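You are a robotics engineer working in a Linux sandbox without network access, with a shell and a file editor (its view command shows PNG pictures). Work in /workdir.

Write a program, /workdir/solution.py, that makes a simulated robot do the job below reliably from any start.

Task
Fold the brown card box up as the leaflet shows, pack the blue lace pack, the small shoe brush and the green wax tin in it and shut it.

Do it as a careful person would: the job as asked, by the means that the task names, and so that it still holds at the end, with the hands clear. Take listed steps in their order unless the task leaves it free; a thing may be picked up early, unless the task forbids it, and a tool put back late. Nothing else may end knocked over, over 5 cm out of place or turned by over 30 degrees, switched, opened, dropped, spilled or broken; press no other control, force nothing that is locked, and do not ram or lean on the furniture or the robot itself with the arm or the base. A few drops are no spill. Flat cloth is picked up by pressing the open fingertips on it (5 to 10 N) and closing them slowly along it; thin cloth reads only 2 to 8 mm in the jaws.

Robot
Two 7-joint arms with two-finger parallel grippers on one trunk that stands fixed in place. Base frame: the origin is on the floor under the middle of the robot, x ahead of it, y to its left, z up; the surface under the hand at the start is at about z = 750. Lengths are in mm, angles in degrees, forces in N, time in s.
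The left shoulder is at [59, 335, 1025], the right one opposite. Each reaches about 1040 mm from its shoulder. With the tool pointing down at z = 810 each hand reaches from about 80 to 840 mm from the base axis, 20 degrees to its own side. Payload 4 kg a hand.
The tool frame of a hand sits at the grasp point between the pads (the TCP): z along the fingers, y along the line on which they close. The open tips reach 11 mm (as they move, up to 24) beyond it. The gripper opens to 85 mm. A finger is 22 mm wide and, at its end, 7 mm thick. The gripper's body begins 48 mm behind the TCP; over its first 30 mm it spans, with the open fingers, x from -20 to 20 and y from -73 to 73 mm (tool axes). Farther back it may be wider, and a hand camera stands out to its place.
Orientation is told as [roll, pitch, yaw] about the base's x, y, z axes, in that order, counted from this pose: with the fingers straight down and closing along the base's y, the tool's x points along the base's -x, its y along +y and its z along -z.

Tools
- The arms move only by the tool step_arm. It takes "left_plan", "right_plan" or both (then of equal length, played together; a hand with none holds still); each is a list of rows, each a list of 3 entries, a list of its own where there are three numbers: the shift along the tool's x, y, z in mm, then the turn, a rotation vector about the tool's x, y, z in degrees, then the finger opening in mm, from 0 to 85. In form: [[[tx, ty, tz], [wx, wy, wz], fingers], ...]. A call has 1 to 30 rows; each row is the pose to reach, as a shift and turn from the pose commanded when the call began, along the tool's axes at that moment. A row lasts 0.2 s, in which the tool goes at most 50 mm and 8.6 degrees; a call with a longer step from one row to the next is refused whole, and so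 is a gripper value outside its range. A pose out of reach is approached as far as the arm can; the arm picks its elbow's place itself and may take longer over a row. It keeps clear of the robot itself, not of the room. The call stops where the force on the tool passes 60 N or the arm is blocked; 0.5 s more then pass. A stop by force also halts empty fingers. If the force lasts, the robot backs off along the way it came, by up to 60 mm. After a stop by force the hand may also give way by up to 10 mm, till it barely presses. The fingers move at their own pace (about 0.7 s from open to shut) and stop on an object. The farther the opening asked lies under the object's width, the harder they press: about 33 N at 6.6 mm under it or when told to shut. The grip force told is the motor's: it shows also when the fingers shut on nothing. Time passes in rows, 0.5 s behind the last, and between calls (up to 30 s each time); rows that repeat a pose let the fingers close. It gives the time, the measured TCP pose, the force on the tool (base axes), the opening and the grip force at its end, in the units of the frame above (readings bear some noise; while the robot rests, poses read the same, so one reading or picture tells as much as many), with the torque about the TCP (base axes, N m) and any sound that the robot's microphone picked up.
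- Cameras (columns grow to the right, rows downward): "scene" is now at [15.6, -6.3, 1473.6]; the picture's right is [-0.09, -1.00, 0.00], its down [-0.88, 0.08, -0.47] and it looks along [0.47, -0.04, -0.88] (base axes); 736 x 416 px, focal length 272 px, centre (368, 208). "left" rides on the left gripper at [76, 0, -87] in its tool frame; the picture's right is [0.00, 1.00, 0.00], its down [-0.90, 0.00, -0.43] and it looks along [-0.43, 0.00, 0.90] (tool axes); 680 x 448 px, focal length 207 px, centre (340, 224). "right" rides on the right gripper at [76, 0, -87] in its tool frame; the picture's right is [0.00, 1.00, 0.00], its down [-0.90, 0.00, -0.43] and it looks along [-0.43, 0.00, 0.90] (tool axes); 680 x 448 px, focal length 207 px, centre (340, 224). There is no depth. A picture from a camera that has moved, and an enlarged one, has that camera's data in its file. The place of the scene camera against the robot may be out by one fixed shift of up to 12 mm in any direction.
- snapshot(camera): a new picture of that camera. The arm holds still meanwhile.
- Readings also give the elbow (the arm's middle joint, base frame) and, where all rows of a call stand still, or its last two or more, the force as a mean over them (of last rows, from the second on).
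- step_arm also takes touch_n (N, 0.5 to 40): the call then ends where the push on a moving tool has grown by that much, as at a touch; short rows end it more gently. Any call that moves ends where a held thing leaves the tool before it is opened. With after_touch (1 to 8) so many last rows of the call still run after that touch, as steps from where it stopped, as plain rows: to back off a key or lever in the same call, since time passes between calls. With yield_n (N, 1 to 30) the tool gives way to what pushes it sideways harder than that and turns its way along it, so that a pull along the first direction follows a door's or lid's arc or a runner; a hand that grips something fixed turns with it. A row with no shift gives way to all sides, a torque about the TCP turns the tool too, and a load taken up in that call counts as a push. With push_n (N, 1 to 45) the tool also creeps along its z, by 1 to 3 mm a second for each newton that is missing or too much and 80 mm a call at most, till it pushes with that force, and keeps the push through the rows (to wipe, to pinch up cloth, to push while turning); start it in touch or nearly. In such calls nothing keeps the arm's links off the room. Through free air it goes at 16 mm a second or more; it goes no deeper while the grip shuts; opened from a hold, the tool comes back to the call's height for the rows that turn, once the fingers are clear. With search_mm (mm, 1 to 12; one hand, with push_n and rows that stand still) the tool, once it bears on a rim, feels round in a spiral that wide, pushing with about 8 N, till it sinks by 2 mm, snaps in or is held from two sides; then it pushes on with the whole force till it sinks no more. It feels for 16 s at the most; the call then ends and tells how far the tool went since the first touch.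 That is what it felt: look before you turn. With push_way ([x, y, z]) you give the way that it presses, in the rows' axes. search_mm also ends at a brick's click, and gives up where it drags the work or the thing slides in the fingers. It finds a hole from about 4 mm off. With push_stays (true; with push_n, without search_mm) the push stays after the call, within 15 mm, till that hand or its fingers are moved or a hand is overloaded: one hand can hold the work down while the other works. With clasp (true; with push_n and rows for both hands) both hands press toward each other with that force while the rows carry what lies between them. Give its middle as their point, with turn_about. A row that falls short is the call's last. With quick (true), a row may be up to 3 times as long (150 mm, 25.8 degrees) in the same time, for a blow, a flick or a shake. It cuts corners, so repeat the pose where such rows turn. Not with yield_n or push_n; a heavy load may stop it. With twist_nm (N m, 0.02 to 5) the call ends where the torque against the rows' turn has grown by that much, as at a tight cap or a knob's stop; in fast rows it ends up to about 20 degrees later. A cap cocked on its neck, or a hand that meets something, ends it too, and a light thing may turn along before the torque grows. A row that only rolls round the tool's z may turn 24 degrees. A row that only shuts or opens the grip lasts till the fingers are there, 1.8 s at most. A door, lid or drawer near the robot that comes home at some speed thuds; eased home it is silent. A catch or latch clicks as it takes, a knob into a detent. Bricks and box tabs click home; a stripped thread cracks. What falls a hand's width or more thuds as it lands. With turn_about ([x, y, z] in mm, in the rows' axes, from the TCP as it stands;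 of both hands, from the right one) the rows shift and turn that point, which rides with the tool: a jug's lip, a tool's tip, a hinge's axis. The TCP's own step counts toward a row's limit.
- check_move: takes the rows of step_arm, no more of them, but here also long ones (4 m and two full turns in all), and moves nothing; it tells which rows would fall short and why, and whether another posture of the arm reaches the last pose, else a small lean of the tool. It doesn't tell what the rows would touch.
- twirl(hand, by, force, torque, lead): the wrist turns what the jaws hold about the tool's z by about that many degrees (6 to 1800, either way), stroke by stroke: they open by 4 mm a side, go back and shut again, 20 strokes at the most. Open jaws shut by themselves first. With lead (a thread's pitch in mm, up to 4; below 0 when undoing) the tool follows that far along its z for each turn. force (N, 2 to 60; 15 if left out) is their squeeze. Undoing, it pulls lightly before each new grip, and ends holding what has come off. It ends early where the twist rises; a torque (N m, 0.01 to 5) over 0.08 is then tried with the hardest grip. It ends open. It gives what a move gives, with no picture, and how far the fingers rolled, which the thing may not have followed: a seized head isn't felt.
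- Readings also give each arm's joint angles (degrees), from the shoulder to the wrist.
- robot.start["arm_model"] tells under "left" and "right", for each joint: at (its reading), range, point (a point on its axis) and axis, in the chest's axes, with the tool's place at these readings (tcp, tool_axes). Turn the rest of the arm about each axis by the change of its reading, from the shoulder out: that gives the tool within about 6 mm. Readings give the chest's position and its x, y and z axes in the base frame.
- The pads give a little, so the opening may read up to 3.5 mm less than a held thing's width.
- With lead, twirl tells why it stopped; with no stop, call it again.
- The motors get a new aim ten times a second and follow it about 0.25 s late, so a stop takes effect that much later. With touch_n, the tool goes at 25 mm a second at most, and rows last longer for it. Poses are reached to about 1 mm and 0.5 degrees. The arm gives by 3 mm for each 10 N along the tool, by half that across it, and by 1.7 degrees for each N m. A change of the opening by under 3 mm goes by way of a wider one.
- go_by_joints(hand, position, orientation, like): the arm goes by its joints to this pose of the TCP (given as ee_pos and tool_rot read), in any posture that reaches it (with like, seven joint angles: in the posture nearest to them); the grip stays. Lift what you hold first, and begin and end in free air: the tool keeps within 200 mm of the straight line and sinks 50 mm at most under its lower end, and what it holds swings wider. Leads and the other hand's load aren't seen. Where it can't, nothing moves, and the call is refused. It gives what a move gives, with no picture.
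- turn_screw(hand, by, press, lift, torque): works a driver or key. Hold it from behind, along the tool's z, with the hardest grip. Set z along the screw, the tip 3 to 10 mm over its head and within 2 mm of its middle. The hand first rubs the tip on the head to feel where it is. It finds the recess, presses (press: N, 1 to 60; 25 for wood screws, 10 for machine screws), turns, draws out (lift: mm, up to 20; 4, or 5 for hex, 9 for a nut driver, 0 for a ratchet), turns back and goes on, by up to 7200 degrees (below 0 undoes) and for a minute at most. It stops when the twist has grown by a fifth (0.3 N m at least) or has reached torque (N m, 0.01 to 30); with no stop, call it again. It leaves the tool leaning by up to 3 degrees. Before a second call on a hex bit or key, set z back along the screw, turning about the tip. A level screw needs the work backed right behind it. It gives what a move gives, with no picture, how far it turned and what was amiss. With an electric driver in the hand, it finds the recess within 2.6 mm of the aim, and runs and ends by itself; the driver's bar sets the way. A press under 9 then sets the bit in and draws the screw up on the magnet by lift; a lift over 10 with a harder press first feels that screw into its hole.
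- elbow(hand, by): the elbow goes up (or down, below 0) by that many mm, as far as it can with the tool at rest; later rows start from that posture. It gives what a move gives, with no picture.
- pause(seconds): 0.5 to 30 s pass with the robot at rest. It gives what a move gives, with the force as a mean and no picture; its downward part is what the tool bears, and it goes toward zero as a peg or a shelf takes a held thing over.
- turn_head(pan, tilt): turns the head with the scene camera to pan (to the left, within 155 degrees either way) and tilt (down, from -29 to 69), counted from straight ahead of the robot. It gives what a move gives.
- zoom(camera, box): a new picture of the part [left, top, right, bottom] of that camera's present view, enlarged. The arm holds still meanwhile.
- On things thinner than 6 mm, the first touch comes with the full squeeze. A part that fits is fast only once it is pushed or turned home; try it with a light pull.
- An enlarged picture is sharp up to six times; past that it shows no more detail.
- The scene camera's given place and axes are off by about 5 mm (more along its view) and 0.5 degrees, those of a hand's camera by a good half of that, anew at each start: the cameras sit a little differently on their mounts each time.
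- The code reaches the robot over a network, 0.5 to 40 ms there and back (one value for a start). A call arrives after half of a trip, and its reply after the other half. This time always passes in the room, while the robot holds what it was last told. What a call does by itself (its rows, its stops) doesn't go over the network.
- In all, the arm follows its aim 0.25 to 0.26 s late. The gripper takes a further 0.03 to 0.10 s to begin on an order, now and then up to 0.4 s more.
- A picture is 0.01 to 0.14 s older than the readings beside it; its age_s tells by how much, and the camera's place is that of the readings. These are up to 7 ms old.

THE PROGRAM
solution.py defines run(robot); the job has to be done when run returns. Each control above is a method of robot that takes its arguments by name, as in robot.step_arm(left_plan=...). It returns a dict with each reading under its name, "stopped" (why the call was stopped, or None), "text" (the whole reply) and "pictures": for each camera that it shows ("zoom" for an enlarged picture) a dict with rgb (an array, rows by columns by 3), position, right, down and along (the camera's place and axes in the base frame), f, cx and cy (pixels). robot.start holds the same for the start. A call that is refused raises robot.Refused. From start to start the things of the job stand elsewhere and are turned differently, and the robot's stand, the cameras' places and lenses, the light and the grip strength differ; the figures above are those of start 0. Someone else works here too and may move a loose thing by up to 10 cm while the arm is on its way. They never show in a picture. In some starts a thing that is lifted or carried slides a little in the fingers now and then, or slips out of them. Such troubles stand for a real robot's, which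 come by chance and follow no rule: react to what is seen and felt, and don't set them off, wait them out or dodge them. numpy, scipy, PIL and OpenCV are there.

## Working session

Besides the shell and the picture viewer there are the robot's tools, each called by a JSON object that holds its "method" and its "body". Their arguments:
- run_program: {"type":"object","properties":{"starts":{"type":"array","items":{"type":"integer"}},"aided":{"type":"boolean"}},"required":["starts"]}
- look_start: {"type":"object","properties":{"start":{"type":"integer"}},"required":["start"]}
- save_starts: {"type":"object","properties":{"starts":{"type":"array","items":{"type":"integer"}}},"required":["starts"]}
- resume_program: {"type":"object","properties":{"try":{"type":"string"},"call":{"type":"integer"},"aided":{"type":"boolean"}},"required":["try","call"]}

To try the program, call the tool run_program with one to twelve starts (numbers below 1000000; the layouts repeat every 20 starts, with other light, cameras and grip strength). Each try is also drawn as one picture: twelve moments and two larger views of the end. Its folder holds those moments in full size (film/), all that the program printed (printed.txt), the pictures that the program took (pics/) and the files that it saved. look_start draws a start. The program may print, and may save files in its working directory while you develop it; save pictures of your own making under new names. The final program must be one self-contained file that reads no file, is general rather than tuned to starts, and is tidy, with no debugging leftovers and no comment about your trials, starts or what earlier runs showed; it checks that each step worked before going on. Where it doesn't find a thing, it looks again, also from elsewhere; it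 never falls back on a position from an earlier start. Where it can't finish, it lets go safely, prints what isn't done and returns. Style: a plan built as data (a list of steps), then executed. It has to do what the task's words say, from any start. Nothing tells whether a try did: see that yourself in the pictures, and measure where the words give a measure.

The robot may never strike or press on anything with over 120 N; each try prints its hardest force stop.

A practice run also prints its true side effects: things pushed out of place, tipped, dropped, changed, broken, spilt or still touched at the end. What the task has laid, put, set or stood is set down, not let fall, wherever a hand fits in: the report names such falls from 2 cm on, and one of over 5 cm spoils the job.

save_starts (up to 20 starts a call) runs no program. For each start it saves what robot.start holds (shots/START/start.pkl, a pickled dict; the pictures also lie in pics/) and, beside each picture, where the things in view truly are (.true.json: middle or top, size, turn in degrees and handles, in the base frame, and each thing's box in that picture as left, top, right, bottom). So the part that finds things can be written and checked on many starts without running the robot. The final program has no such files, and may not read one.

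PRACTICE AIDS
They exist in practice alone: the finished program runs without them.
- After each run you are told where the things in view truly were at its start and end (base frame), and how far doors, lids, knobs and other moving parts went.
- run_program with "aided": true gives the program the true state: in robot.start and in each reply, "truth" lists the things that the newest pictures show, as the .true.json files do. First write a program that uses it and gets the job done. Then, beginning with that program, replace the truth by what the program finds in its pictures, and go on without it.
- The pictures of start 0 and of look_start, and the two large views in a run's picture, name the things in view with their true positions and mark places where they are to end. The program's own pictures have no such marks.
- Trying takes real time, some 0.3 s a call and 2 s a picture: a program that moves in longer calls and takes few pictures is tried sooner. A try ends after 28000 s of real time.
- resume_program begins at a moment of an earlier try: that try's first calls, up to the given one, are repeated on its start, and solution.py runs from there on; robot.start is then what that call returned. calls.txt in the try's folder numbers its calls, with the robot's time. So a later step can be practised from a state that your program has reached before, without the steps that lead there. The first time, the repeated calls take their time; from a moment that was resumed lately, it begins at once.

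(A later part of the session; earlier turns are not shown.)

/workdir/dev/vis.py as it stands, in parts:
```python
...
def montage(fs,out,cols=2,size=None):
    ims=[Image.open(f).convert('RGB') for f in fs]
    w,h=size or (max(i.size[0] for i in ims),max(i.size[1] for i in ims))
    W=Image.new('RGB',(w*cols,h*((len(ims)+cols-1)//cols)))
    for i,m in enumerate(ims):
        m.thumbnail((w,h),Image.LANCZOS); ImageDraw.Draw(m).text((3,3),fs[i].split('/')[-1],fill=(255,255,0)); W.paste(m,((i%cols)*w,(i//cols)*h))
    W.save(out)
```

{"method": "run_program", "body": {"starts": [104,108,112,113,117,119], "aided": true}}

```text
start 104: the program ran to its end; ended at 74 s after 62 calls; force stops 0; side effects: none; picture: runs/032_start104/film.png
truly, at the start (base frame, mm): brown card box middle [326.0, -141.0, 751.0], turned 173.0 degrees; blue lace pack middle [246.0, 98.0, 759.0], turned 113.0 degrees; brown card box inside top [326.0, -142.0, 753.0], turned 173.0 degrees; small shoe brush middle [328.0, 204.0, 760.0], turned -164.0 degrees; green wax tin middle [476.0, 186.0, 760.0], turned -77.0 degrees; leaflet middle [685.0, -54.0, 883.0], turned -92.0 degrees; brown card box left side middle [436.0, -154.0, 751.0], turned to 0.0 degrees (shut 90.0, open 0.0); brown card box left front ear middle [448.0, -52.0, 751.0], turned to -0.0 degrees (shut 90.0, open 0.0); brown card box left back ear middle [423.0, -254.0, 751.0], turned to 0.0 degrees (shut 90.0, open 0.0); brown card box front wall middle [338.0, -41.0, 751.0], turned to -0.0 degrees (shut 90.0, open 0.0); brown card box wall top middle [342.0, -13.0, 751.0], turned to -0.0 degrees (shut 90.0, open 0.0); brown card box back wall middle [314.0, -241.0, 751.0], turned to -0.0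 degrees (shut 90.0, open 0.0); brown card box inner wall middle [345.0, 13.0, 751.0], turned to 0.0 degrees (shut 90.0, open 0.0); brown card box left lid wing middle [401.0, -351.0, 751.0], turned to 0.0 degrees (shut 90.0, open 0.0); brown card box lid middle [302.0, -335.0, 751.0], turned to -0.0 degrees (shut 90.0, open 0.0); brown card box right side middle [216.0, -127.0, 751.0], turned to 0.0 degrees (shut 90.0, open 0.0)
truly, at the end (base frame, mm): brown card box middle [326.0, -141.0, 751.0], turned 173.0 degrees; blue lace pack middle [281.0, -161.0, 762.0], turned -180.0 degrees; brown card box inside top [326.0, -142.0, 753.0], turned 173.0 degrees; small shoe brush middle [325.0, -104.0, 763.0], turned -178.0 degrees; green wax tin middle [370.0, -161.0, 763.0], turned -77.0 degrees; brown card box left lid wing middle [401.0, -351.0, 752.0], turned to 0.0 degrees (shut 90.0, open 0.0); brown card box lid middle [302.0, -335.0, 752.0], turned to -0.0 degrees (shut 90.0, open 0.0); brown card box left back ear middle [423.0, -254.0, 752.0], turned to 0.0 degrees (shut 90.0, open 0.0); brown card box lid flap middle [291.0, -426.0, 751.0], turned to 0.0 degrees (shut 90.0, open 0.0); brown card box back wall middle [314.0, -241.0, 751.0], turned to 0.0 degrees (shut 90.0, open 0.0); brown card box right lid wing middle [202.0, -326.0, 752.0], turned to 0.0 degrees (shut 90.0, open 0.0); brown card box left side middle [436.0, -154.0, 752.0], turned to 0.0 degrees (shut 90.0, open 0.0); brown card box right back ear middle [204.0, -226.0, 752.0], turned to 0.0 degrees (shut 90.0, open 0.0); brown card box right side middle [216.0, -127.0, 752.0], turned to 0.0 degrees (shut 90.0, open 0.0); brass lace tip middle [298.0, -685.0, 753.0], turned -90.0 degrees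; brown card box left front ear middle [448.0, -52.0, 752.0], turned to 0.0 degrees (shut 90.0, open 0.0)
truly, parts that move: brown card box left side turns from 90 (shut) to 0 (open) degrees: 0 at the start, 0 to 0 on the way, 0 at the end; brown card box left front ear turns from 90 (shut) to 0 (open) degrees: -0 at the start, -0 to -0 on the way, 0 at the end; brown card box left back ear turns from 90 (shut) to 0 (open) degrees: 0 at the start, 0 to 0 on the way, 0 at the end; brown card box front wall turns from 90 (shut) to 0 (open) degrees: -0 at the start, -0 to -0 on the way, 0 at the end; brown card box wall top turns from 90 (shut) to 0 (open) degrees: -0 at the start, -0 to -0 on the way, -0 at the end; brown card box back wall turns from 90 (shut) to 0 (open) degrees: -0 at the start, -0 to -0 on the way, 0 at the end; brown card box inner wall turns from 90 (shut) to 0 (open) degrees: 0 at the start, 0 to 0 on the way, -0 at the end; brown card box left lid wing turns from 90 (shut) to 0 (open) degrees: 0 at the start, 0 to 0 on the way, 0 at the end

start 108: the program ran to its end; ended at 71 s after 62 calls; force stops 0; side effects: none; picture: runs/032_start108/film.png
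truly, at the start (base frame, mm): brown card box middle [451.0, -60.0, 751.0], turned -179.0 degrees; blue lace pack middle [413.0, 253.0, 759.0], turned 87.0 degrees; brown card box inside top [451.0, -62.0, 753.0], turned -179.0 degrees; small shoe brush middle [543.0, 218.0, 760.0], turned -24.0 degrees; green wax tin middle [257.0, 79.0, 760.0], turned 103.0 degrees; brown card box left back ear middle [563.0, -158.0, 751.0], turned to 0.0 degrees (shut 90.0, open 0.0); brown card box back wall middle [452.0, -161.0, 751.0], turned to -0.0 degrees (shut 90.0, open 0.0); brown card box left side middle [561.0, -58.0, 751.0], turned to 0.0 degrees (shut 90.0, open 0.0); brown card box left lid wing middle [554.0, -258.0, 751.0], turned to 0.0 degrees (shut 90.0, open 0.0); leaflet middle [721.0, -65.0, 883.0], turned -82.0 degrees; brown card box lid middle [454.0, -256.0, 751.0], turned to 0.0 degrees (shut 90.0, open 0.0); brown card box right back ear middle [342.0, -162.0, 751.0], turned to 0.0 degrees (shut 90.0, open 0.0); brown card box right lid wing middle [353.0, -261.0, 751.0], turned to 0.0 degrees (shut 90.0, open 0.0); brown card box left front ear middle [560.0, 44.0, 751.0], turned to -0.0 degrees (shut 90.0, open 0.0); brown card box right side middle [340.0, -62.0, 751.0], turned to 0.0 degrees (shut 90.0, open 0.0); brown card box lid flap middle [455.0, -347.0, 751.0], turned to 0.0 degrees (shut 90.0, open 0.0)
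truly, at the end (base frame, mm): brown card box middle [451.0, -60.0, 751.0], turned -179.0 degrees; blue lace pack middle [405.0, -79.0, 762.0], turned 0.0 degrees; brown card box inside top [451.0, -62.0, 753.0], turned -179.0 degrees; small shoe brush middle [451.0, -24.0, 763.0], turned 2.0 degrees; green wax tin middle [497.0, -80.0, 763.0], turned 102.0 degrees; brown card box lid flap middle [455.0, -347.0, 751.0], turned to 0.0 degrees (shut 90.0, open 0.0); brown card box lid middle [454.0, -256.0, 752.0], turned to -0.0 degrees (shut 90.0, open 0.0); brown card box right lid wing middle [354.0, -261.0, 752.0], turned to 0.0 degrees (shut 90.0, open 0.0); brown card box left lid wing middle [554.0, -258.0, 752.0], turned to 0.0 degrees (shut 90.0, open 0.0); brown card box back wall middle [452.0, -161.0, 751.0], turned to 0.0 degrees (shut 90.0, open 0.0); brown card box right back ear middle [342.0, -162.0, 752.0], turned to 0.0 degrees (shut 90.0, open 0.0); brown card box left back ear middle [563.0, -158.0, 752.0], turned to 0.0 degrees (shut 90.0, open 0.0); brown card box inner wall middle [448.0, 95.0, 752.0], turned to -0.0 degrees (shut 90.0, open 0.0); brown card box right side middle [340.0, -62.0, 752.0], turned to 0.0 degrees (shut 90.0, open 0.0); brown card box wall top middle [449.0, 68.0, 752.0], turned to -0.0 degrees (shut 90.0, open 0.0); brown card box left side middle [561.0, -58.0, 752.0], turned to 0.0 degrees (shut 90.0, open 0.0)
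truly, parts that move: brown card box left back ear turns from 90 (shut) to 0 (open) degrees: 0 at the start, 0 to 0 on the way, 0 at the end; brown card box back wall turns from 90 (shut) to 0 (open) degrees: -0 at the start, -0 to -0 on the way, 0 at the end; brown card box left side turns from 90 (shut) to 0 (open) degrees: 0 at the start, 0 to 0 on the way, 0 at the end; brown card box left lid wing turns from 90 (shut) to 0 (open) degrees: 0 at the start, 0 to 0 on the way, 0 at the end; brown card box lid turns from 90 (shut) to 0 (open) degrees: 0 at the start, 0 to 0 on the way, -0 at the end; brown card box right back ear turns from 90 (shut) to 0 (open) degrees: 0 at the start, 0 to 0 on the way, 0 at the end; brown card box right lid wing turns from 90 (shut) to 0 (open) degrees: 0 at the start, 0 to 0 on the way, 0 at the end; brown card box left front ear turns from 90 (shut) to 0 (open) degrees: -0 at the start, -0 to -0 on the way, 0 at the end

start 112: the program ran to its end; ended at 72 s after 62 calls; force stops 0; side effects: none; picture: runs/032_start112/film.png
truly, at the start (base frame, mm): brown card box middle [523.0, -67.0, 751.0], turned -172.0 degrees; blue lace pack middle [353.0, 296.0, 759.0], turned 119.0 degrees; brown card box inside top [523.0, -69.0, 753.0], turned -172.0 degrees; small shoe brush middle [410.0, 142.0, 760.0], turned -7.0 degrees; green wax tin middle [518.0, 276.0, 760.0], turned 62.0 degrees; brown card box inner wall middle [500.0, 86.0, 751.0], turned to 0.0 degrees (shut 90.0, open 0.0); brown card box right side middle [413.0, -83.0, 751.0], turned to 0.0 degrees (shut 90.0, open 0.0); brown card box wall top middle [504.0, 60.0, 751.0], turned to -0.0 degrees (shut 90.0, open 0.0); brown card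 box right back ear middle [428.0, -183.0, 751.0], turned to 0.0 degrees (shut 90.0, open 0.0); brown card box left front ear middle [617.0, 50.0, 751.0], turned to -0.0 degrees (shut 90.0, open 0.0); brown card box back wall middle [537.0, -167.0, 751.0], turned to -0.0 degrees (shut 90.0, open 0.0); brown card box front wall middle [508.0, 33.0, 751.0], turned to -0.0 degrees (shut 90.0, open 0.0); brown card box right lid wing middle [453.0, -279.0, 751.0], turned to 0.0 degrees (shut 90.0, open 0.0); brown card box right front ear middle [398.0, 18.0, 751.0], turned to -0.0 degrees (shut 90.0, open 0.0); brown card box lid middle [551.0, -261.0, 751.0], turned to 0.0 degrees (shut 90.0, open 0.0); brown card box left side middle [632.0, -51.0, 751.0], turned to 0.0 degrees (shut 90.0, open 0.0)
truly, at the end (base frame, mm): brown card box middle [523.0, -67.0, 751.0], turned -172.0 degrees; blue lace pack middle [478.0, -87.0, 762.0], turned 180.0 degrees; brown card box inside top [523.0, -69.0, 753.0], turned -172.0 degrees; small shoe brush middle [505.0, 171.0, 760.0], turned -7.0 degrees; green wax tin middle [568.0, -87.0, 763.0], turned 63.0 degrees; brown card box right lid wing middle [453.0, -279.0, 752.0], turned to 0.0 degrees (shut 90.0, open 0.0); brown card box lid flap middle [565.0, -351.0, 751.0], turned to 0.0 degrees (shut 90.0, open 0.0); brown card box lid middle [552.0, -261.0, 752.0], turned to -0.0 degrees (shut 90.0, open 0.0); brown card box right back ear middle [428.0, -183.0, 752.0], turned to 0.0 degrees (shut 90.0, open 0.0); brown card box back wall middle [537.0, -167.0, 751.0], turned to 0.0 degrees (shut 90.0, open 0.0); brown card box left lid wing middle [651.0, -250.0, 752.0], turned to 0.0 degrees (shut 90.0, open 0.0); brown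 card box right side middle [413.0, -83.0, 752.0], turned to 0.0 degrees (shut 90.0, open 0.0); brown card box left back ear middle [647.0, -150.0, 752.0], turned to 0.0 degrees (shut 90.0, open 0.0); brown card box inner wall middle [500.0, 86.0, 752.0], turned to -0.0 degrees (shut 90.0, open 0.0); brown card box wall top middle [504.0, 60.0, 752.0], turned to -0.0 degrees (shut 90.0, open 0.0); brown card box left side middle [632.0, -51.0, 752.0], turned to 0.0 degrees (shut 90.0, open 0.0)
truly, parts that move: brown card box inner wall turns from 90 (shut) to 0 (open) degrees: 0 at the start, 0 to 0 on the way, -0 at the end; brown card box right side turns from 90 (shut) to 0 (open) degrees: 0 at the start, 0 to 0 on the way, 0 at the end; brown card box wall top turns from 90 (shut) to 0 (open) degrees: -0 at the start, -0 to -0 on the way, -0 at the end; brown card box right back ear turns from 90 (shut) to 0 (open) degrees: 0 at the start, 0 to 0 on the way, 0 at the end; brown card box left front ear turns from 90 (shut) to 0 (open) degrees: -0 at the start, -0 to -0 on the way, -0 at the end; brown card box back wall turns from 90 (shut) to 0 (open) degrees: -0 at the start, -0 to -0 on the way, 0 at the end; brown card box front wall turns from 90 (shut) to 0 (open) degrees: -0 at the start, -0 to -0 on the way, 0 at the end; brown card box right lid wing turns from 90 (shut) to 0 (open) degrees: 0 at the start, 0 to 0 on the way, 0 at the end

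start 113: the program ran to its end; ended at 73 s after 62 calls; force stops 0; side effects: none; picture: runs/032_start113/film.png
truly, at the start (base frame, mm): brown card box middle [457.0, -134.0, 751.0], turned 134.0 degrees; blue lace pack middle [392.0, 86.0, 759.0], turned -172.0 degrees; brown card box inside top [455.0, -135.0, 753.0], turned 134.0 degrees; small shoe brush middle [427.0, 232.0, 760.0], turned -120.0 degrees; green wax tin middle [520.0, 91.0, 760.0], turned -97.0 degrees; brown card box left back ear middle [462.0, -283.0, 751.0], turned to 0.0 degrees (shut 90.0, open 0.0); brown card box left side middle [534.0, -213.0, 751.0], turned to 0.0 degrees (shut 90.0, open 0.0); brown card box back wall middle [385.0, -205.0, 751.0], turned to 0.0 degrees (shut 90.0, open 0.0); brown card box left lid wing middle [385.0, -345.0, 751.0], turned to 0.0 degrees (shut 90.0, open 0.0); brown card box lid middle [316.0, -271.0, 751.0], turned to 0.0 degrees (shut 90.0, open 0.0); brown card box left front ear middle [607.0, -141.0, 751.0], turned to -0.0 degrees (shut 90.0, open 0.0); brown card box front wall middle [529.0, -64.0, 751.0], turned to -0.0 degrees (shut 90.0, open 0.0); leaflet middle [756.0, -187.0, 883.0], turned -93.0 degrees; brown card box right back ear middle [308.0, -125.0, 751.0], turned to 0.0 degrees (shut 90.0, open 0.0); brown card box wall top middle [548.0, -44.0, 751.0], turned to 0.0 degrees (shut 90.0, open 0.0); brown card box right side middle [379.0, -55.0, 751.0], turned to -0.0 degrees (shut 90.0, open 0.0)
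truly, at the end (base frame, mm): brown card box middle [457.0, -134.0, 751.0], turned 134.0 degrees; blue lace pack middle [412.0, -153.0, 762.0], turned 180.0 degrees; brown card box inside top [455.0, -135.0, 753.0], turned 134.0 degrees; small shoe brush middle [458.0, -98.0, 763.0], turned -177.0 degrees; green wax tin middle [502.0, -154.0, 763.0], turned -98.0 degrees; brown card box left lid wing middle [385.0, -345.0, 751.0], turned to 0.0 degrees (shut 90.0, open 0.0); brown card box left back ear middle [462.0, -283.0, 752.0], turned to 0.0 degrees (shut 90.0, open 0.0); brown card box lid middle [316.0, -271.0, 751.0], turned to -0.0 degrees (shut 90.0, open 0.0); brown card box lid flap middle [252.0, -335.0, 751.0], turned to 0.0 degrees (shut 90.0, open 0.0); brown card box back wall middle [385.0, -205.0, 751.0], turned to 0.0 degrees (shut 90.0, open 0.0); brown card box left side middle [534.0, -213.0, 752.0], turned to 0.0 degrees (shut 90.0, open 0.0); brown card box right lid wing middle [244.0, -202.0, 752.0], turned to 0.0 degrees (shut 90.0, open 0.0); brown card box right back ear middle [308.0, -125.0, 752.0], turned to 0.0 degrees (shut 90.0, open 0.0); brown card box left front ear middle [607.0, -141.0, 752.0], turned to -0.0 degrees (shut 90.0, open 0.0); brass lace tip middle [348.0, -685.0, 753.0], turned -90.0 degrees; brown card box right side middle [379.0, -55.0, 752.0], turned to 0.0 degrees (shut 90.0, open 0.0)
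truly, parts that move: brown card box left back ear turns from 90 (shut) to 0 (open) degrees: 0 at the start, 0 to 0 on the way, 0 at the end; brown card box left side turns from 90 (shut) to 0 (open) degrees: 0 at the start, 0 to 0 on the way, 0 at the end; brown card box back wall turns from 90 (shut) to 0 (open) degrees: 0 at the start, 0 to 0 on the way, 0 at the end; brown card box left lid wing turns from 90 (shut) to 0 (open) degrees: 0 at the start, 0 to 0 on the way, 0 at the end; brown card box lid turns from 90 (shut) to 0 (open) degrees: 0 at the start, 0 to 0 on the way, -0 at the end; brown card box left front ear turns from 90 (shut) to 0 (open) degrees: -0 at the start, -0 to -0 on the way, -0 at the end; brown card box front wall turns from 90 (shut) to 0 (open) degrees: -0 at the start, -0 to -0 on the way, 0 at the end; brown card box right back ear turns from 90 (shut) to 0 (open) degrees: 0 at the start, 0 to 0 on the way, 0 at the end

start 117: the program ran to its end; ended at 72 s after 62 calls; force stops 0; side effects: none; picture: runs/032_start117/film.png
truly, at the start (base frame, mm): brown card box middle [443.0, -96.0, 751.0], turned 157.0 degrees; blue lace pack middle [426.0, 358.0, 759.0], turned -126.0 degrees; brown card box inside top [442.0, -97.0, 753.0], turned 157.0 degrees; small shoe brush middle [385.0, 159.0, 760.0], turned -179.0 degrees; green wax tin middle [581.0, 169.0, 760.0], turned 143.0 degrees; brown card box front wall middle [482.0, -3.0, 751.0], turned to -0.0 degrees (shut 90.0, open 0.0); brown card box left side middle [545.0, -139.0, 751.0], turned to 0.0 degrees (shut 90.0, open 0.0); brown card box back wall middle [404.0, -189.0, 751.0], turned to -0.0 degrees (shut 90.0, open 0.0); brown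 card box right side middle [341.0, -53.0, 751.0], turned to -0.0 degrees (shut 90.0, open 0.0); brown card box wall top middle [493.0, 22.0, 751.0], turned to -0.0 degrees (shut 90.0, open 0.0); brown card box left front ear middle [585.0, -44.0, 751.0], turned to -0.0 degrees (shut 90.0, open 0.0); brown card box inner wall middle [503.0, 47.0, 751.0], turned to 0.0 degrees (shut 90.0, open 0.0); brown card box right front ear middle [381.0, 42.0, 751.0], turned to -0.0 degrees (shut 90.0, open 0.0); leaflet middle [716.0, -145.0, 883.0], turned -100.0 degrees; brown card box left back ear middle [506.0, -231.0, 751.0], turned to 0.0 degrees (shut 90.0, open 0.0); brown card box right back ear middle [302.0, -145.0, 751.0], turned to 0.0 degrees (shut 90.0, open 0.0)
truly, at the end (base frame, mm): brown card box middle [443.0, -96.0, 751.0], turned 157.0 degrees; blue lace pack middle [398.0, -116.0, 762.0], turned -180.0 degrees; brown card box inside top [442.0, -97.0, 753.0], turned 157.0 degrees; small shoe brush middle [443.0, -59.0, 763.0], turned -178.0 degrees; green wax tin middle [488.0, -116.0, 763.0], turned 143.0 degrees; brown card box left lid wing middle [458.0, -318.0, 752.0], turned to 0.0 degrees (shut 90.0, open 0.0); brown card box lid flap middle [332.0, -360.0, 751.0], turned to 0.0 degrees (shut 90.0, open 0.0); brown card box lid middle [367.0, -277.0, 752.0], turned to -0.0 degrees (shut 90.0, open 0.0); brown card box left back ear middle [506.0, -231.0, 752.0], turned to 0.0 degrees (shut 90.0, open 0.0); brown card box back wall middle [404.0, -189.0, 751.0], turned to 0.0 degrees (shut 90.0, open 0.0); brown card box right lid wing middle [273.0, -241.0, 752.0], turned to 0.0 degrees (shut 90.0, open 0.0); brown card box right back ear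 middle [302.0, -145.0, 752.0], turned to 0.0 degrees (shut 90.0, open 0.0); brown card box left side middle [545.0, -139.0, 752.0], turned to 0.0 degrees (shut 90.0, open 0.0); leaflet middle [716.0, -145.0, 883.0], turned -100.0 degrees; brown card box right side middle [341.0, -53.0, 752.0], turned to 0.0 degrees (shut 90.0, open 0.0); brown card box right front ear middle [381.0, 42.0, 752.0], turned to -0.0 degrees (shut 90.0, open 0.0)
truly, parts that move: brown card box front wall turns from 90 (shut) to 0 (open) degrees: -0 at the start, -0 to -0 on the way, 0 at the end; brown card box left side turns from 90 (shut) to 0 (open) degrees: 0 at the start, 0 to 0 on the way, 0 at the end; brown card box back wall turns from 90 (shut) to 0 (open) degrees: -0 at the start, -0 to -0 on the way, 0 at the end; brown card box right side turns from 90 (shut) to 0 (open) degrees: -0 at the start, -0 to -0 on the way, 0 at the end; brown card box wall top turns from 90 (shut) to 0 (open) degrees: -0 at the start, -0 to -0 on the way, -0 at the end; brown card box left front ear turns from 90 (shut) to 0 (open) degrees: -0 at the start, -0 to -0 on the way, 0 at the end; brown card box inner wall turns from 90 (shut) to 0 (open) degrees: 0 at the start, 0 to 0 on the way, -0 at the end; brown card box right front ear turns from 90 (shut) to 0 (open) degrees: -0 at the start, -0 to -0 on the way, -0 at the end

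start 119: the program ran to its end; ended at 76 s after 62 calls; force stops 0; side effects: none; picture: runs/032_start119/film.png
truly, at the start (base frame, mm): brown card box middle [345.0, 40.0, 751.0], turned -174.0 degrees; blue lace pack middle [588.0, 338.0, 759.0], turned 80.0 degrees; brown card box inside top [345.0, 39.0, 753.0], turned -174.0 degrees; small shoe brush middle [451.0, 328.0, 760.0], turned -86.0 degrees; green wax tin middle [347.0, 337.0, 760.0], turned 41.0 degrees; brown card box left side middle [455.0, 52.0, 751.0], turned to 0.0 degrees (shut 90.0, open 0.0); brown card box front wall middle [334.0, 140.0, 751.0], turned to -0.0 degrees (shut 90.0, open 0.0); brown card box back wall middle [356.0, -60.0, 751.0], turned to -0.0 degrees (shut 90.0, open 0.0); brown card box wall top middle [331.0, 168.0, 751.0], turned to -0.0 degrees (shut 90.0, open 0.0); brown card box left front ear middle [444.0, 154.0, 751.0], turned to -0.0 degrees (shut 90.0, open 0.0); brown card box left back ear middle [466.0, -48.0, 751.0], turned to 0.0 degrees (shut 90.0, open 0.0); brown card box right side middle [235.0, 28.0, 751.0], turned to 0.0 degrees (shut 90.0, open 0.0); brown card box inner wall middle [328.0, 194.0, 751.0], turned to 0.0 degrees (shut 90.0, open 0.0); brown card box right front ear middle [224.0, 130.0, 751.0], turned to -0.0 degrees (shut 90.0, open 0.0); brown card box right back ear middle [246.0, -71.0, 751.0], turned to 0.0 degrees (shut 90.0, open 0.0); brown card box lid middle [366.0, -155.0, 751.0], turned to 0.0 degrees (shut 90.0, open 0.0)
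truly, at the end (base frame, mm): brown card box middle [345.0, 40.0, 751.0], turned -174.0 degrees; blue lace pack middle [301.0, 20.0, 762.0], turned 0.0 degrees; brown card box inside top [345.0, 39.0, 753.0], turned -174.0 degrees; small shoe brush middle [345.0, 77.0, 763.0], turned 2.0 degrees; green wax tin middle [391.0, 20.0, 763.0], turned 41.0 degrees; brown card box lid flap middle [376.0, -245.0, 751.0], turned to 0.0 degrees (shut 90.0, open 0.0); brown card box lid middle [366.0, -155.0, 752.0], turned to -0.0 degrees (shut 90.0, open 0.0); brass lace tip middle [298.0, -585.0, 753.0], turned -90.0 degrees; brown card box left lid wing middle [466.0, -147.0, 752.0], turned to 0.0 degrees (shut 90.0, open 0.0); brown card box inner wall middle [328.0, 194.0, 752.0], turned to -0.0 degrees (shut 90.0, open 0.0); brown card box right lid wing middle [267.0, -169.0, 752.0], turned to 0.0 degrees (shut 90.0, open 0.0); brown card box wall top middle [331.0, 168.0, 752.0], turned to -0.0 degrees (shut 90.0, open 0.0); brown card box left front ear middle [444.0, 154.0, 752.0], turned to 0.0 degrees (shut 90.0, open 0.0); brown card box front wall middle [334.0, 140.0, 752.0], turned to 0.0 degrees (shut 90.0, open 0.0); brown card box back wall middle [356.0, -60.0, 751.0], turned to 0.0 degrees (shut 90.0, open 0.0); brown card box left back ear middle [466.0, -48.0, 752.0], turned to 0.0 degrees (shut 90.0, open 0.0)
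truly, parts that move: brown card box left side turns from 90 (shut) to 0 (open) degrees: 0 at the start, 0 to 0 on the way, 0 at the end; brown card box front wall turns from 90 (shut) to 0 (open) degrees: -0 at the start, -0 to -0 on the way, 0 at the end; brown card box back wall turns from 90 (shut) to 0 (open) degrees: -0 at the start, -0 to -0 on the way, 0 at the end; brown card box wall top turns from 90 (shut) to 0 (open) degrees: -0 at the start, -0 to -0 on the way, -0 at the end; brown card box left front ear turns from 90 (shut) to 0 (open) degrees: -0 at the start, -0 to -0 on the way, 0 at the end; brown card box left back ear turns from 90 (shut) to 0 (open) degrees: 0 at the start, 0 to 0 on the way, 0 at the end; brown card box right side turns from 90 (shut) to 0 (open) degrees: 0 at the start, 0 to 0 on the way, 0 at the end; brown card box inner wall turns from 90 (shut) to 0 (open) degrees: 0 at the start, 0 to 0 on the way, -0 at the end
```

```bash
cd /workdir/runs; for d in $(ls -d * | tail -6); do echo == $d; cut -c1-170 $d/log.txt | grep -v "^   J\|head\|left t\|right t"; done
```

```text
== 032_start104
real 1797928428.9154658
#13 hover t=22.8 L[50.9 440.2 226.0] F[0 0 -0] w85 R[-1.1 85.3 59.3] F[0.7 -0.7 0.2] w72.4/0 |  | box[0.0 0.0 1.0] y0 t0
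blue lace pack [246.0, 98.0, 759.0] [246.0, 98.0, 759.0] 113.0
#26 grip t=33.4 L[246.6 98.8 8.3] F[1 1 0] w39 R[417.5 -376.9 175.5] F[-1.6 -0.4 0.5] w0.0/26 |  | box[326.0 -141.0 1.0] y-7 t0
#28 lift t=34.3 L[244.7 98.3 74.4] F[0 -1 -0] w39 R[417.6 -376.9 175.5] F[-0.3 -0.3 -0.4] w0.0/27 |  | box[326.0 -141.0 1.0] y-7 t0
#30 over t=37.1 L[282.8 -160.1 18.8] F[0 1 0] w39 R[417.6 -376.9 175.6] F[-0.1 -0.5 0.1] w0.0/27 |  | box[326.0 -141.0 1.0] y-7 t0
   stopped: stopped in row 5 (left hand): the force on the tool changed by as much as was asked; the commanded pose now lies on the row's line, as far along as the tool g
#31 down t=38.7 L[281.2 -162.1 11.3] F[1 -0 1] w39 R[417.5 -376.9 175.5] F[0.0 -0.3 -0.9] w0.0/26 |  | box[326.0 -141.0 1.0] y-7 t0
blue lace pack [ 281. -161.    0.] [281.0, -161.0, 762.0] -180.0
small shoe brush [328.0, 204.0, 760.0] [328.0, 204.0, 760.0] -164.0
#39 grip t=47.5 L[327.8 205.5 9.5] F[0 1 1] w28 R[417.6 -376.9 175.5] F[0.0 0.4 0.5] w0.0/27 |  | box[326.0 -141.0 1.0] y-7 t0
#41 lift t=48.5 L[327.5 206.4 76.9] F[0 0 -1] w28 R[417.6 -376.8 175.5] F[0.3 -0.2 0.7] w0.0/26 |  | box[326.0 -141.0 1.0] y-7 t0
#43 over t=51.2 L[325.7 -106.2 22.3] F[-1 -0 0] w28 R[417.5 -376.8 175.6] F[-0.3 0.7 -0.4] w0.0/26 |  | box[326.0 -141.0 1.0] y-7 t0
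   stopped: stopped in row 5 (left hand): the force on the tool changed by as much as was asked; the commanded pose now lies on the row's line, as far along as the tool g
#44 down t=52.9 L[325.3 -105.9 12.2] F[0 0 -1] w28 R[417.6 -376.9 175.5] F[0.3 0.5 -0.6] w0.0/27 |  | box[326.0 -141.0 1.0] y-7 t0
small shoe brush [ 326. -106.    0.] [326.0, -106.0, 763.0] 179.0
green wax tin [476.0, 186.0, 760.0] [476.0, 186.0, 760.0] -77.0
#52 grip t=61.5 L[477.0 185.6 6.8] F[-0 0 -1] w51 R[417.5 -376.9 175.5] F[0.4 -0.1 0.2] w0.0/26 |  | box[326.0 -141.0 1.0] y-7 t0
#54 lift t=62.6 L[476.1 184.4 70.4] F[-0 -0 -0] w51 R[417.5 -376.8 175.5] F[0.6 -0.4 -0.2] w0.0/27 |  | box[326.0 -141.0 1.0] y-7 t0
#56 over t=65.9 L[371.9 -160.2 21.2] F[0 -0 0] w51 R[417.6 -376.9 175.5] F[0.0 -0.7 0.3] w0.0/27 |  | box[326.0 -141.0 1.0] y-7 t0
   stopped: stopped in row 6 (left hand): the force on the tool changed by as much as was asked; the commanded pose now lies on the row's line, as far along as the tool g
#57 down t=67.6 L[370.4 -160.7 9.7] F[-1 0 0] w51 R[417.5 -376.9 175.5] F[1.0 -0.7 0.0] w0.0/27 |  | box[326.0 -141.0 1.0] y-7 t0
green wax tin [ 371. -161.    0.] [370.0, -161.0, 763.0] -77.0
real 1797928523.9191203
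== 032_start108
real 1797928429.895962
#13 hover t=22.1 L[-14.8 350.4 225.9] F[-0 -0 -0] w85 R[0.6 84.3 59.7] F[0.3 0.1 0.5] w72.6/0 |  | box[0.0 0.0 1.0] y0 t0
blue lace pack [413.0, 253.0, 759.0] [413.0, 253.0, 759.0] 87.0
#26 grip t=32.3 L[412.3 254.1 7.3] F[1 0 1] w39 R[420.8 -376.2 176.9] F[0.4 0.2 0.3] w0.0/34 |  | box[451.0 -60.0 1.0] y1 t0
#28 lift t=33.2 L[412.4 251.5 73.3] F[-0 -1 0] w39 R[420.8 -376.2 176.9] F[0.7 0.4 -0.2] w0.0/34 |  | box[451.0 -60.0 1.0] y1 t0
#30 over t=36.5 L[406.9 -79.6 21.8] F[-0 -0 -0] w39 R[420.8 -376.2 176.9] F[0.3 0.0 0.9] w0.0/34 |  | box[451.0 -60.0 1.0] y1 t0
   stopped: stopped in row 6 (left hand): the force on the tool changed by as much as was asked; the commanded pose now lies on the row's line, as far along as the tool g
#31 down t=38.2 L[406.1 -79.2 10.4] F[-1 1 1] w39 R[420.8 -376.2 176.9] F[0.0 0.3 0.5] w0.0/34 |  | box[451.0 -60.0 1.0] y1 t0
blue lace pack [406. -80.   0.] [405.0, -79.0, 762.0] 0.0
small shoe brush [543.0, 218.0, 760.0] [543.0, 218.0, 760.0] -24.0
#39 grip t=46.7 L[542.9 216.7 7.4] F[0 -1 4] w28 R[420.7 -376.2 176.9] F[-0.6 -0.5 0.2] w0.0/34 |  | box[451.0 -60.0 1.0] y1 t0
#41 lift t=47.6 L[541.7 217.0 73.6] F[-1 -0 -1] w28 R[420.8 -376.2 176.9] F[0.0 0.1 1.1] w0.0/34 |  | box[451.0 -60.0 1.0] y1 t0
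#43 over t=50.1 L[450.7 -27.9 21.5] F[0 1 -1] w28 R[420.7 -376.3 176.9] F[0.5 -0.2 0.3] w0.0/34 |  | box[451.0 -60.0 1.0] y1 t0
   stopped: stopped in row 4 (left hand): the force on the tool changed by as much as was asked; the commanded pose now lies on the row's line, as far along as the tool g
#44 down t=51.4 L[451.1 -25.7 14.7] F[-0 0 0] w28 R[420.7 -376.2 176.9] F[1.2 0.9 0.9] w0.0/34 |  | box[451.0 -60.0 1.0] y1 t0
small shoe brush [451. -25.   0.] [451.0, -26.0, 763.0] 0.0
green wax tin [257.0, 79.0, 760.0] [257.0, 79.0, 760.0] 103.0
#52 grip t=59.8 L[256.1 78.2 6.4] F[-1 -1 0] w51 R[420.8 -376.2 176.9] F[0.0 -1.0 -0.8] w0.0/34 |  | box[451.0 -60.0 1.0] y1 t0
#54 lift t=60.7 L[256.5 78.7 72.6] F[0 0 -1] w51 R[420.8 -376.2 176.9] F[0.5 0.3 0.6] w0.0/33 |  | box[451.0 -60.0 1.0] y1 t0
#56 over t=63.4 L[495.5 -80.7 20.1] F[1 -0 1] w51 R[420.7 -376.3 176.9] F[0.4 -0.6 -0.3] w0.0/34 |  | box[451.0 -60.0 1.0] y1 t0
   stopped: stopped in row 6 (left hand): the force on the tool changed by as much as was asked; the commanded pose now lies on the row's line, as far along as the tool g
#57 down t=65.1 L[496.0 -80.3 9.6] F[-0 1 0] w51 R[420.7 -376.2 176.9] F[0.8 0.4 0.9] w0.0/34 |  | box[451.0 -60.0 1.0] y1 t0
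green wax tin [496. -80.   0.] [497.0, -80.0, 763.0] 102.0
real 1797928522.1605518
== 032_start112
real 1797928409.9621687
#13 hover t=22.7 L[-42.3 366.5 225.8] F[-1 0 -0] w85 R[0.2 84.0 59.1] F[0.0 -0.6 0.6] w72.1/0 |  | box[0.0 0.0 1.0] y0 t0
blue lace pack [353.0, 296.0, 759.0] [353.0, 296.0, 759.0] 119.0
#26 grip t=33.0 L[352.1 296.4 7.3] F[1 -1 0] w39 R[421.2 -375.9 176.2] F[0.3 0.2 0.1] w0.0/22 |  | box[523.0 -67.0 1.0] y8 t0
#28 lift t=33.9 L[352.8 296.0 73.3] F[0 0 -1] w40 R[420.3 -375.6 175.9] F[1.0 0.5 -0.4] w0.0/23 |  | box[523.0 -67.0 1.0] y8 t0
#30 over t=37.3 L[478.3 -87.3 20.9] F[0 -0 1] w39 R[420.3 -375.7 176.0] F[-0.3 -0.3 -0.5] w0.0/22 |  | box[523.0 -67.0 1.0] y8 t0
   stopped: stopped in row 6 (left hand): the force on the tool changed by as much as was asked; the commanded pose now lies on the row's line, as far along as the tool g
#31 down t=39.0 L[477.6 -86.9 10.2] F[-0 0 1] w40 R[420.3 -375.7 176.0] F[0.5 0.5 0.1] w0.0/22 |  | box[523.0 -67.0 1.0] y8 t0
blue lace pack [478. -87.   0.] [478.0, -87.0, 762.0] 180.0
small shoe brush [410.0, 142.0, 760.0] [410.0, 142.0, 760.0] -7.0
#39 grip t=47.0 L[410.0 143.1 8.9] F[0 -1 -0] w20 R[420.3 -375.7 176.0] F[0.0 0.1 -0.1] w0.0/23 |  | box[523.0 -67.0 1.0] y8 t0
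#41 lift t=47.9 L[409.1 140.6 75.0] F[1 -0 0] w20 R[420.3 -375.7 176.0] F[-0.6 -0.2 0.8] w0.0/22 |  | box[523.0 -67.0 1.0] y8 t0
#43 over t=50.1 L[522.2 -30.8 21.7] F[0 -0 0] w20 R[420.3 -375.7 176.0] F[-0.6 0.9 1.0] w0.0/22 |  | box[523.0 -67.0 1.0] y8 t0
#44 down t=51.8 L[522.9 -32.0 5.4] F[0 0 -0] w20 R[420.3 -375.7 176.0] F[0.6 -0.5 -1.2] w0.0/23 |  | box[523.0 -67.0 1.0] y8 t0
small shoe brush [523. -32.   0.] [505.0, 171.0, 760.0] -7.0
green wax tin [518.0, 276.0, 760.0] [518.0, 276.0, 760.0] 62.0
#52 grip t=60.7 L[515.9 276.1 5.6] F[-1 0 -0] w51 R[420.3 -375.7 175.9] F[-0.8 0.2 -1.5] w0.0/22 |  | box[523.0 -67.0 1.0] y8 t0
#54 lift t=61.6 L[516.4 276.3 70.9] F[1 0 0] w51 R[420.3 -375.7 175.9] F[-0.1 0.5 -0.3] w0.0/22 |  | box[523.0 -67.0 1.0] y8 t0
#56 over t=64.8 L[566.4 -89.2 16.8] F[0 -0 -0] w50 R[420.3 -375.7 176.0] F[-0.3 -0.4 0.4] w0.0/22 |  | box[523.0 -67.0 1.0] y8 t0
   stopped: stopped in row 4 (left hand): the force on the tool changed by as much as was asked; the commanded pose now lies on the row's line, as far along as the tool g
#57 down t=66.2 L[567.1 -87.1 12.1] F[-1 -0 1] w50 R[420.3 -375.7 176.0] F[-0.9 -0.2 0.1] w0.0/23 |  | box[523.0 -67.0 1.0] y8 t0
green wax tin [568. -87.   0.] [568.0, -87.0, 763.0] 63.0
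real 1797928503.4115472
== 032_start113
real 1797928410.1209772
   resync right [-0.1 -1.2 -2.2]
#13 hover t=21.6 L[-323.7 274.9 226.0] F[0 -0 -0] w85 R[0.8 83.5 57.1] F[0.4 -0.6 -0.5] w72.1/0 |  | box[0.0 0.0 1.0] y0 t0
blue lace pack [392.0, 86.0, 759.0] [392.0, 86.0, 759.0] -172.0
#26 grip t=32.1 L[392.1 86.5 6.7] F[0 -0 0] w40 R[417.6 -371.4 177.3] F[-0.6 0.2 -0.5] w0.0/18 |  | box[457.0 -134.0 1.0] y-46 t0
#28 lift t=33.0 L[392.1 86.0 73.9] F[1 0 -0] w40 R[417.6 -371.4 177.2] F[0.1 -0.5 -0.2] w0.0/18 |  | box[457.0 -134.0 1.0] y-46 t0
#30 over t=35.3 L[411.0 -153.1 21.8] F[0 0 1] w40 R[417.6 -371.3 177.3] F[0.2 -0.2 0.5] w0.0/18 |  | box[457.0 -134.0 1.0] y-46 t0
   stopped: stopped in row 6 (left hand): the force on the tool changed by as much as was asked; the commanded pose now lies on the row's line, as far along as the tool g
#31 down t=37.1 L[411.5 -152.7 9.8] F[1 0 -0] w40 R[417.6 -371.4 177.3] F[-0.1 0.5 0.0] w0.0/17 |  | box[457.0 -134.0 1.0] y-46 t0
blue lace pack [ 412. -154.    0.] [412.0, -153.0, 762.0] 180.0
small shoe brush [427.0, 232.0, 760.0] [427.0, 232.0, 760.0] -120.0
#39 grip t=46.5 L[426.5 232.0 6.1] F[-0 -0 -0] w28 R[417.6 -371.4 177.3] F[-0.2 -0.8 -0.1] w0.0/17 |  | box[457.0 -134.0 1.0] y-46 t0
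#41 lift t=47.5 L[426.1 231.9 73.1] F[0 0 -1] w28 R[417.6 -371.3 177.2] F[-0.9 -0.1 0.5] w0.0/17 |  | box[457.0 -134.0 1.0] y-46 t0
#43 over t=50.5 L[455.5 -99.3 20.9] F[-0 0 -1] w28 R[417.6 -371.4 177.2] F[0.9 0.2 -0.4] w0.0/17 |  | box[457.0 -134.0 1.0] y-46 t0
   stopped: stopped in row 6 (left hand): the force on the tool changed by as much as was asked; the commanded pose now lies on the row's line, as far along as the tool g
#44 down t=52.3 L[457.0 -99.3 8.9] F[-0 -0 0] w28 R[417.6 -371.4 177.3] F[0.3 0.5 -0.1] w0.0/17 |  | box[457.0 -134.0 1.0] y-46 t0
small shoe brush [457. -99.   0.] [458.0, -99.0, 763.0] -180.0
green wax tin [520.0, 91.0, 760.0] [520.0, 91.0, 760.0] -97.0
#52 grip t=60.0 L[520.7 90.6 5.8] F[1 0 -0] w52 R[417.6 -371.4 177.3] F[0.4 -0.5 0.2] w0.0/17 |  | box[457.0 -134.0 1.0] y-46 t0
#54 lift t=61.1 L[521.2 89.9 71.8] F[0 -1 0] w52 R[417.6 -371.3 177.2] F[0.0 -0.3 -1.1] w0.0/17 |  | box[457.0 -134.0 1.0] y-46 t0
#56 over t=63.8 L[503.4 -155.1 18.2] F[-0 1 -0] w52 R[417.6 -371.3 177.2] F[0.2 0.4 0.4] w0.0/18 |  | box[457.0 -134.0 1.0] y-46 t0
   stopped: stopped in row 6 (left hand): the force on the tool changed by as much as was asked; the commanded pose now lies on the row's line, as far along as the tool g
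#57 down t=65.5 L[502.7 -154.4 8.9] F[-0 0 -0] w52 R[417.6 -371.4 177.3] F[-0.3 -0.4 0.0] w0.0/17 |  | box[457.0 -134.0 1.0] y-46 t0
green wax tin [ 502. -154.    0.] [502.0, -154.0, 763.0] -98.0
real 1797928509.2298517
== 032_start117
real 1797928409.2054296
#13 hover t=22.5 L[-163.2 350.2 226.1] F[0 1 -0] w85 R[-0.1 84.2 60.6] F[0.4 -0.4 -0.5] w72.3/0 |  | box[0.0 0.0 1.0] y0 t0
blue lace pack [426.0, 358.0, 759.0] [426.0, 358.0, 759.0] -126.0
#26 grip t=31.9 L[425.4 357.8 7.1] F[-1 -1 -0] w40 R[420.4 -376.2 177.3] F[0.2 0.1 -0.2] w0.0/26 |  | box[443.0 -96.0 1.0] y-23 t0
#28 lift t=33.0 L[426.1 358.0 72.8] F[1 0 -1] w40 R[420.5 -376.1 177.3] F[0.6 -0.1 -0.4] w0.0/27 |  | box[443.0 -96.0 1.0] y-23 t0
#30 over t=36.7 L[397.9 -116.5 21.1] F[0 -0 -1] w39 R[420.5 -376.2 177.3] F[0.3 -0.3 -0.7] w0.0/26 |  | box[443.0 -96.0 1.0] y-23 t0
   stopped: stopped in row 6 (left hand): the force on the tool changed by as much as was asked; the commanded pose now lies on the row's line, as far along as the tool g
#31 down t=38.4 L[397.6 -116.5 10.1] F[0 0 1] w40 R[420.4 -376.2 177.3] F[-0.6 -0.6 0.7] w0.0/26 |  | box[443.0 -96.0 1.0] y-23 t0
blue lace pack [ 398. -116.    0.] [398.0, -116.0, 762.0] -180.0
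small shoe brush [385.0, 159.0, 760.0] [385.0, 159.0, 760.0] -179.0
#39 grip t=46.4 L[384.7 159.0 9.5] F[0 -0 0] w28 R[420.4 -376.2 177.3] F[-0.5 -0.8 0.0] w0.0/27 |  | box[443.0 -96.0 1.0] y-23 t0
#41 lift t=47.4 L[384.9 160.4 74.5] F[-1 -0 -0] w28 R[420.5 -376.1 177.3] F[0.7 0.8 0.3] w0.0/27 |  | box[443.0 -96.0 1.0] y-23 t0
#43 over t=49.7 L[443.0 -61.0 21.7] F[-1 1 0] w28 R[420.4 -376.2 177.3] F[-0.9 0.2 -0.1] w0.0/27 |  | box[443.0 -96.0 1.0] y-23 t0
   stopped: stopped in row 5 (left hand): the force on the tool changed by as much as was asked; the commanded pose now lies on the row's line, as far along as the tool g
#44 down t=51.2 L[443.0 -60.9 12.4] F[1 -0 0] w28 R[420.4 -376.2 177.3] F[0.3 -0.5 -0.2] w0.0/26 |  | box[443.0 -96.0 1.0] y-23 t0
small shoe brush [443. -61.   0.] [443.0, -61.0, 763.0] 180.0
green wax tin [581.0, 169.0, 760.0] [581.0, 169.0, 760.0] 143.0
#52 grip t=59.8 L[580.7 168.6 5.3] F[1 -0 0] w52 R[420.5 -376.2 177.3] F[-0.3 -0.9 0.3] w0.0/26 |  | box[443.0 -96.0 1.0] y-23 t0
#54 lift t=60.7 L[581.2 169.0 71.3] F[-0 1 -1] w52 R[420.5 -376.1 177.3] F[0.2 -0.7 -0.4] w0.0/27 |  | box[443.0 -96.0 1.0] y-23 t0
#56 over t=63.5 L[488.8 -116.8 18.8] F[0 -0 -0] w52 R[420.4 -376.1 177.3] F[0.8 0.3 0.3] w0.0/27 |  | box[443.0 -96.0 1.0] y-23 t0
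   stopped: stopped in row 6 (left hand): the force on the tool changed by as much as was asked; the commanded pose now lies on the row's line, as far along as the tool g
#57 down t=65.2 L[488.0 -116.3 8.2] F[0 1 -1] w52 R[420.5 -376.2 177.3] F[-0.6 -0.3 -0.2] w0.0/27 |  | box[443.0 -96.0 1.0] y-23 t0
green wax tin [ 488. -116.    0.] [488.0, -116.0, 763.0] 143.0
real 1797928506.3203337
== 032_start119
real 1797928409.5380194
#13 hover t=22.6 L[110.4 240.0 225.6] F[-1 -0 -0] w85 R[0.5 84.7 60.2] F[-0.1 1.0 -0.8] w72.2/0 |  | box[0.0 0.0 1.0] y0 t0
blue lace pack [588.0, 338.0, 759.0] [588.0, 338.0, 759.0] 80.0
#26 grip t=34.5 L[587.7 337.6 8.2] F[-0 1 3] w39 R[419.7 -375.7 176.4] F[0.2 0.1 -0.1] w0.0/19 |  | box[345.0 40.0 1.0] y6 t0
#28 lift t=35.4 L[587.5 338.1 73.2] F[1 -0 -1] w39 R[419.8 -375.7 176.4] F[0.4 0.2 -0.7] w0.0/19 |  | box[345.0 40.0 1.0] y6 t0
#30 over t=39.1 L[300.0 20.0 20.3] F[0 0 -1] w39 R[419.8 -375.7 176.4] F[1.0 0.0 -0.1] w0.0/19 |  | box[345.0 40.0 1.0] y6 t0
   stopped: stopped in row 5 (left hand): the force on the tool changed by as much as was asked; the commanded pose now lies on the row's line, as far along as the tool g
#31 down t=40.7 L[300.0 20.1 11.4] F[-0 -0 1] w39 R[419.7 -375.7 176.4] F[0.2 0.7 -0.7] w0.0/19 |  | box[345.0 40.0 1.0] y6 t0
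blue lace pack [300.  20.   0.] [301.0, 20.0, 762.0] 0.0
small shoe brush [451.0, 328.0, 760.0] [451.0, 328.0, 760.0] -86.0
#39 grip t=49.7 L[451.2 328.2 7.7] F[0 -1 -0] w28 R[419.8 -375.7 176.4] F[0.6 -0.5 0.7] w0.0/19 |  | box[345.0 40.0 1.0] y6 t0
#41 lift t=50.7 L[451.8 327.7 73.7] F[0 1 -0] w28 R[419.8 -375.6 176.4] F[0.2 -0.3 1.3] w0.0/19 |  | box[345.0 40.0 1.0] y6 t0
#43 over t=53.9 L[345.2 75.4 21.5] F[0 -1 1] w28 R[419.7 -375.7 176.4] F[0.2 -0.5 -0.6] w0.0/19 |  | box[345.0 40.0 1.0] y6 t0
   stopped: stopped in row 6 (left hand): the force on the tool changed by as much as was asked; the commanded pose now lies on the row's line, as far along as the tool g
#44 down t=55.6 L[344.9 75.0 11.1] F[0 0 0] w28 R[419.7 -375.7 176.4] F[-0.7 0.0 -0.3] w0.0/18 |  | box[345.0 40.0 1.0] y6 t0
small shoe brush [345.  75.   0.] [345.0, 75.0, 763.0] 0.0
green wax tin [347.0, 337.0, 760.0] [347.0, 337.0, 760.0] 41.0
#52 grip t=64.0 L[346.3 336.8 5.1] F[0 -0 0] w52 R[419.7 -375.7 176.5] F[0.6 0.2 -0.4] w0.0/19 |  | box[345.0 40.0 1.0] y6 t0
#54 lift t=65.0 L[346.9 336.3 71.2] F[-1 0 -0] w52 R[419.8 -375.6 176.5] F[0.2 0.3 0.9] w0.0/19 |  | box[345.0 40.0 1.0] y6 t0
#56 over t=67.9 L[389.3 20.1 17.6] F[0 -0 -0] w52 R[419.7 -375.7 176.5] F[0.3 0.0 0.4] w0.0/19 |  | box[345.0 40.0 1.0] y6 t0
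   stopped: stopped in row 6 (left hand): the force on the tool changed by as much as was asked; the commanded pose now lies on the row's line, as far along as the tool g
#57 down t=69.7 L[390.0 19.8 8.1] F[-0 0 0] w52 R[419.7 -375.7 176.5] F[-0.5 0.7 -0.3] w0.0/19 |  | box[345.0 40.0 1.0] y6 t0
green wax tin [390.  20.   0.] [391.0, 20.0, 763.0] 41.0
real 1797928510.875875
```

```bash
cd /workdir/dev
ls ../runs/032_start117/pics | grep png | tr '\n' ' '; python3 -c "
from vis import *
fs=sorted(glob.glob('../runs/032_start117/pics/*.png')); print(len(fs))
montage(fs[:12],'../tmp/m1.png',3,(640,420))
montage(fs[12:],'../tmp/m2.png',5,(400,260))"
```

```text
000_left.png 000_right.png 000_scene.png 004_scene.png 005_zoom.png 006_right.png 009_right.png 010_zoom.png 012_right.png 013_right.png 014_zoom.png 015_scene.png 017_scene.png 018_zoom.png 019_left.png 021_zoom.png 022_zoom.png 023_zoom.png 024_scene.png 026_left.png 031_left.png 033_left.png 038_left.png 039_scene.png 041_left.png 046_left.png 048_left.png 053_left.png 054_scene.png 056_left.png 061_left.png 063_left.png 068_left.png 071_zoom.png 34
```

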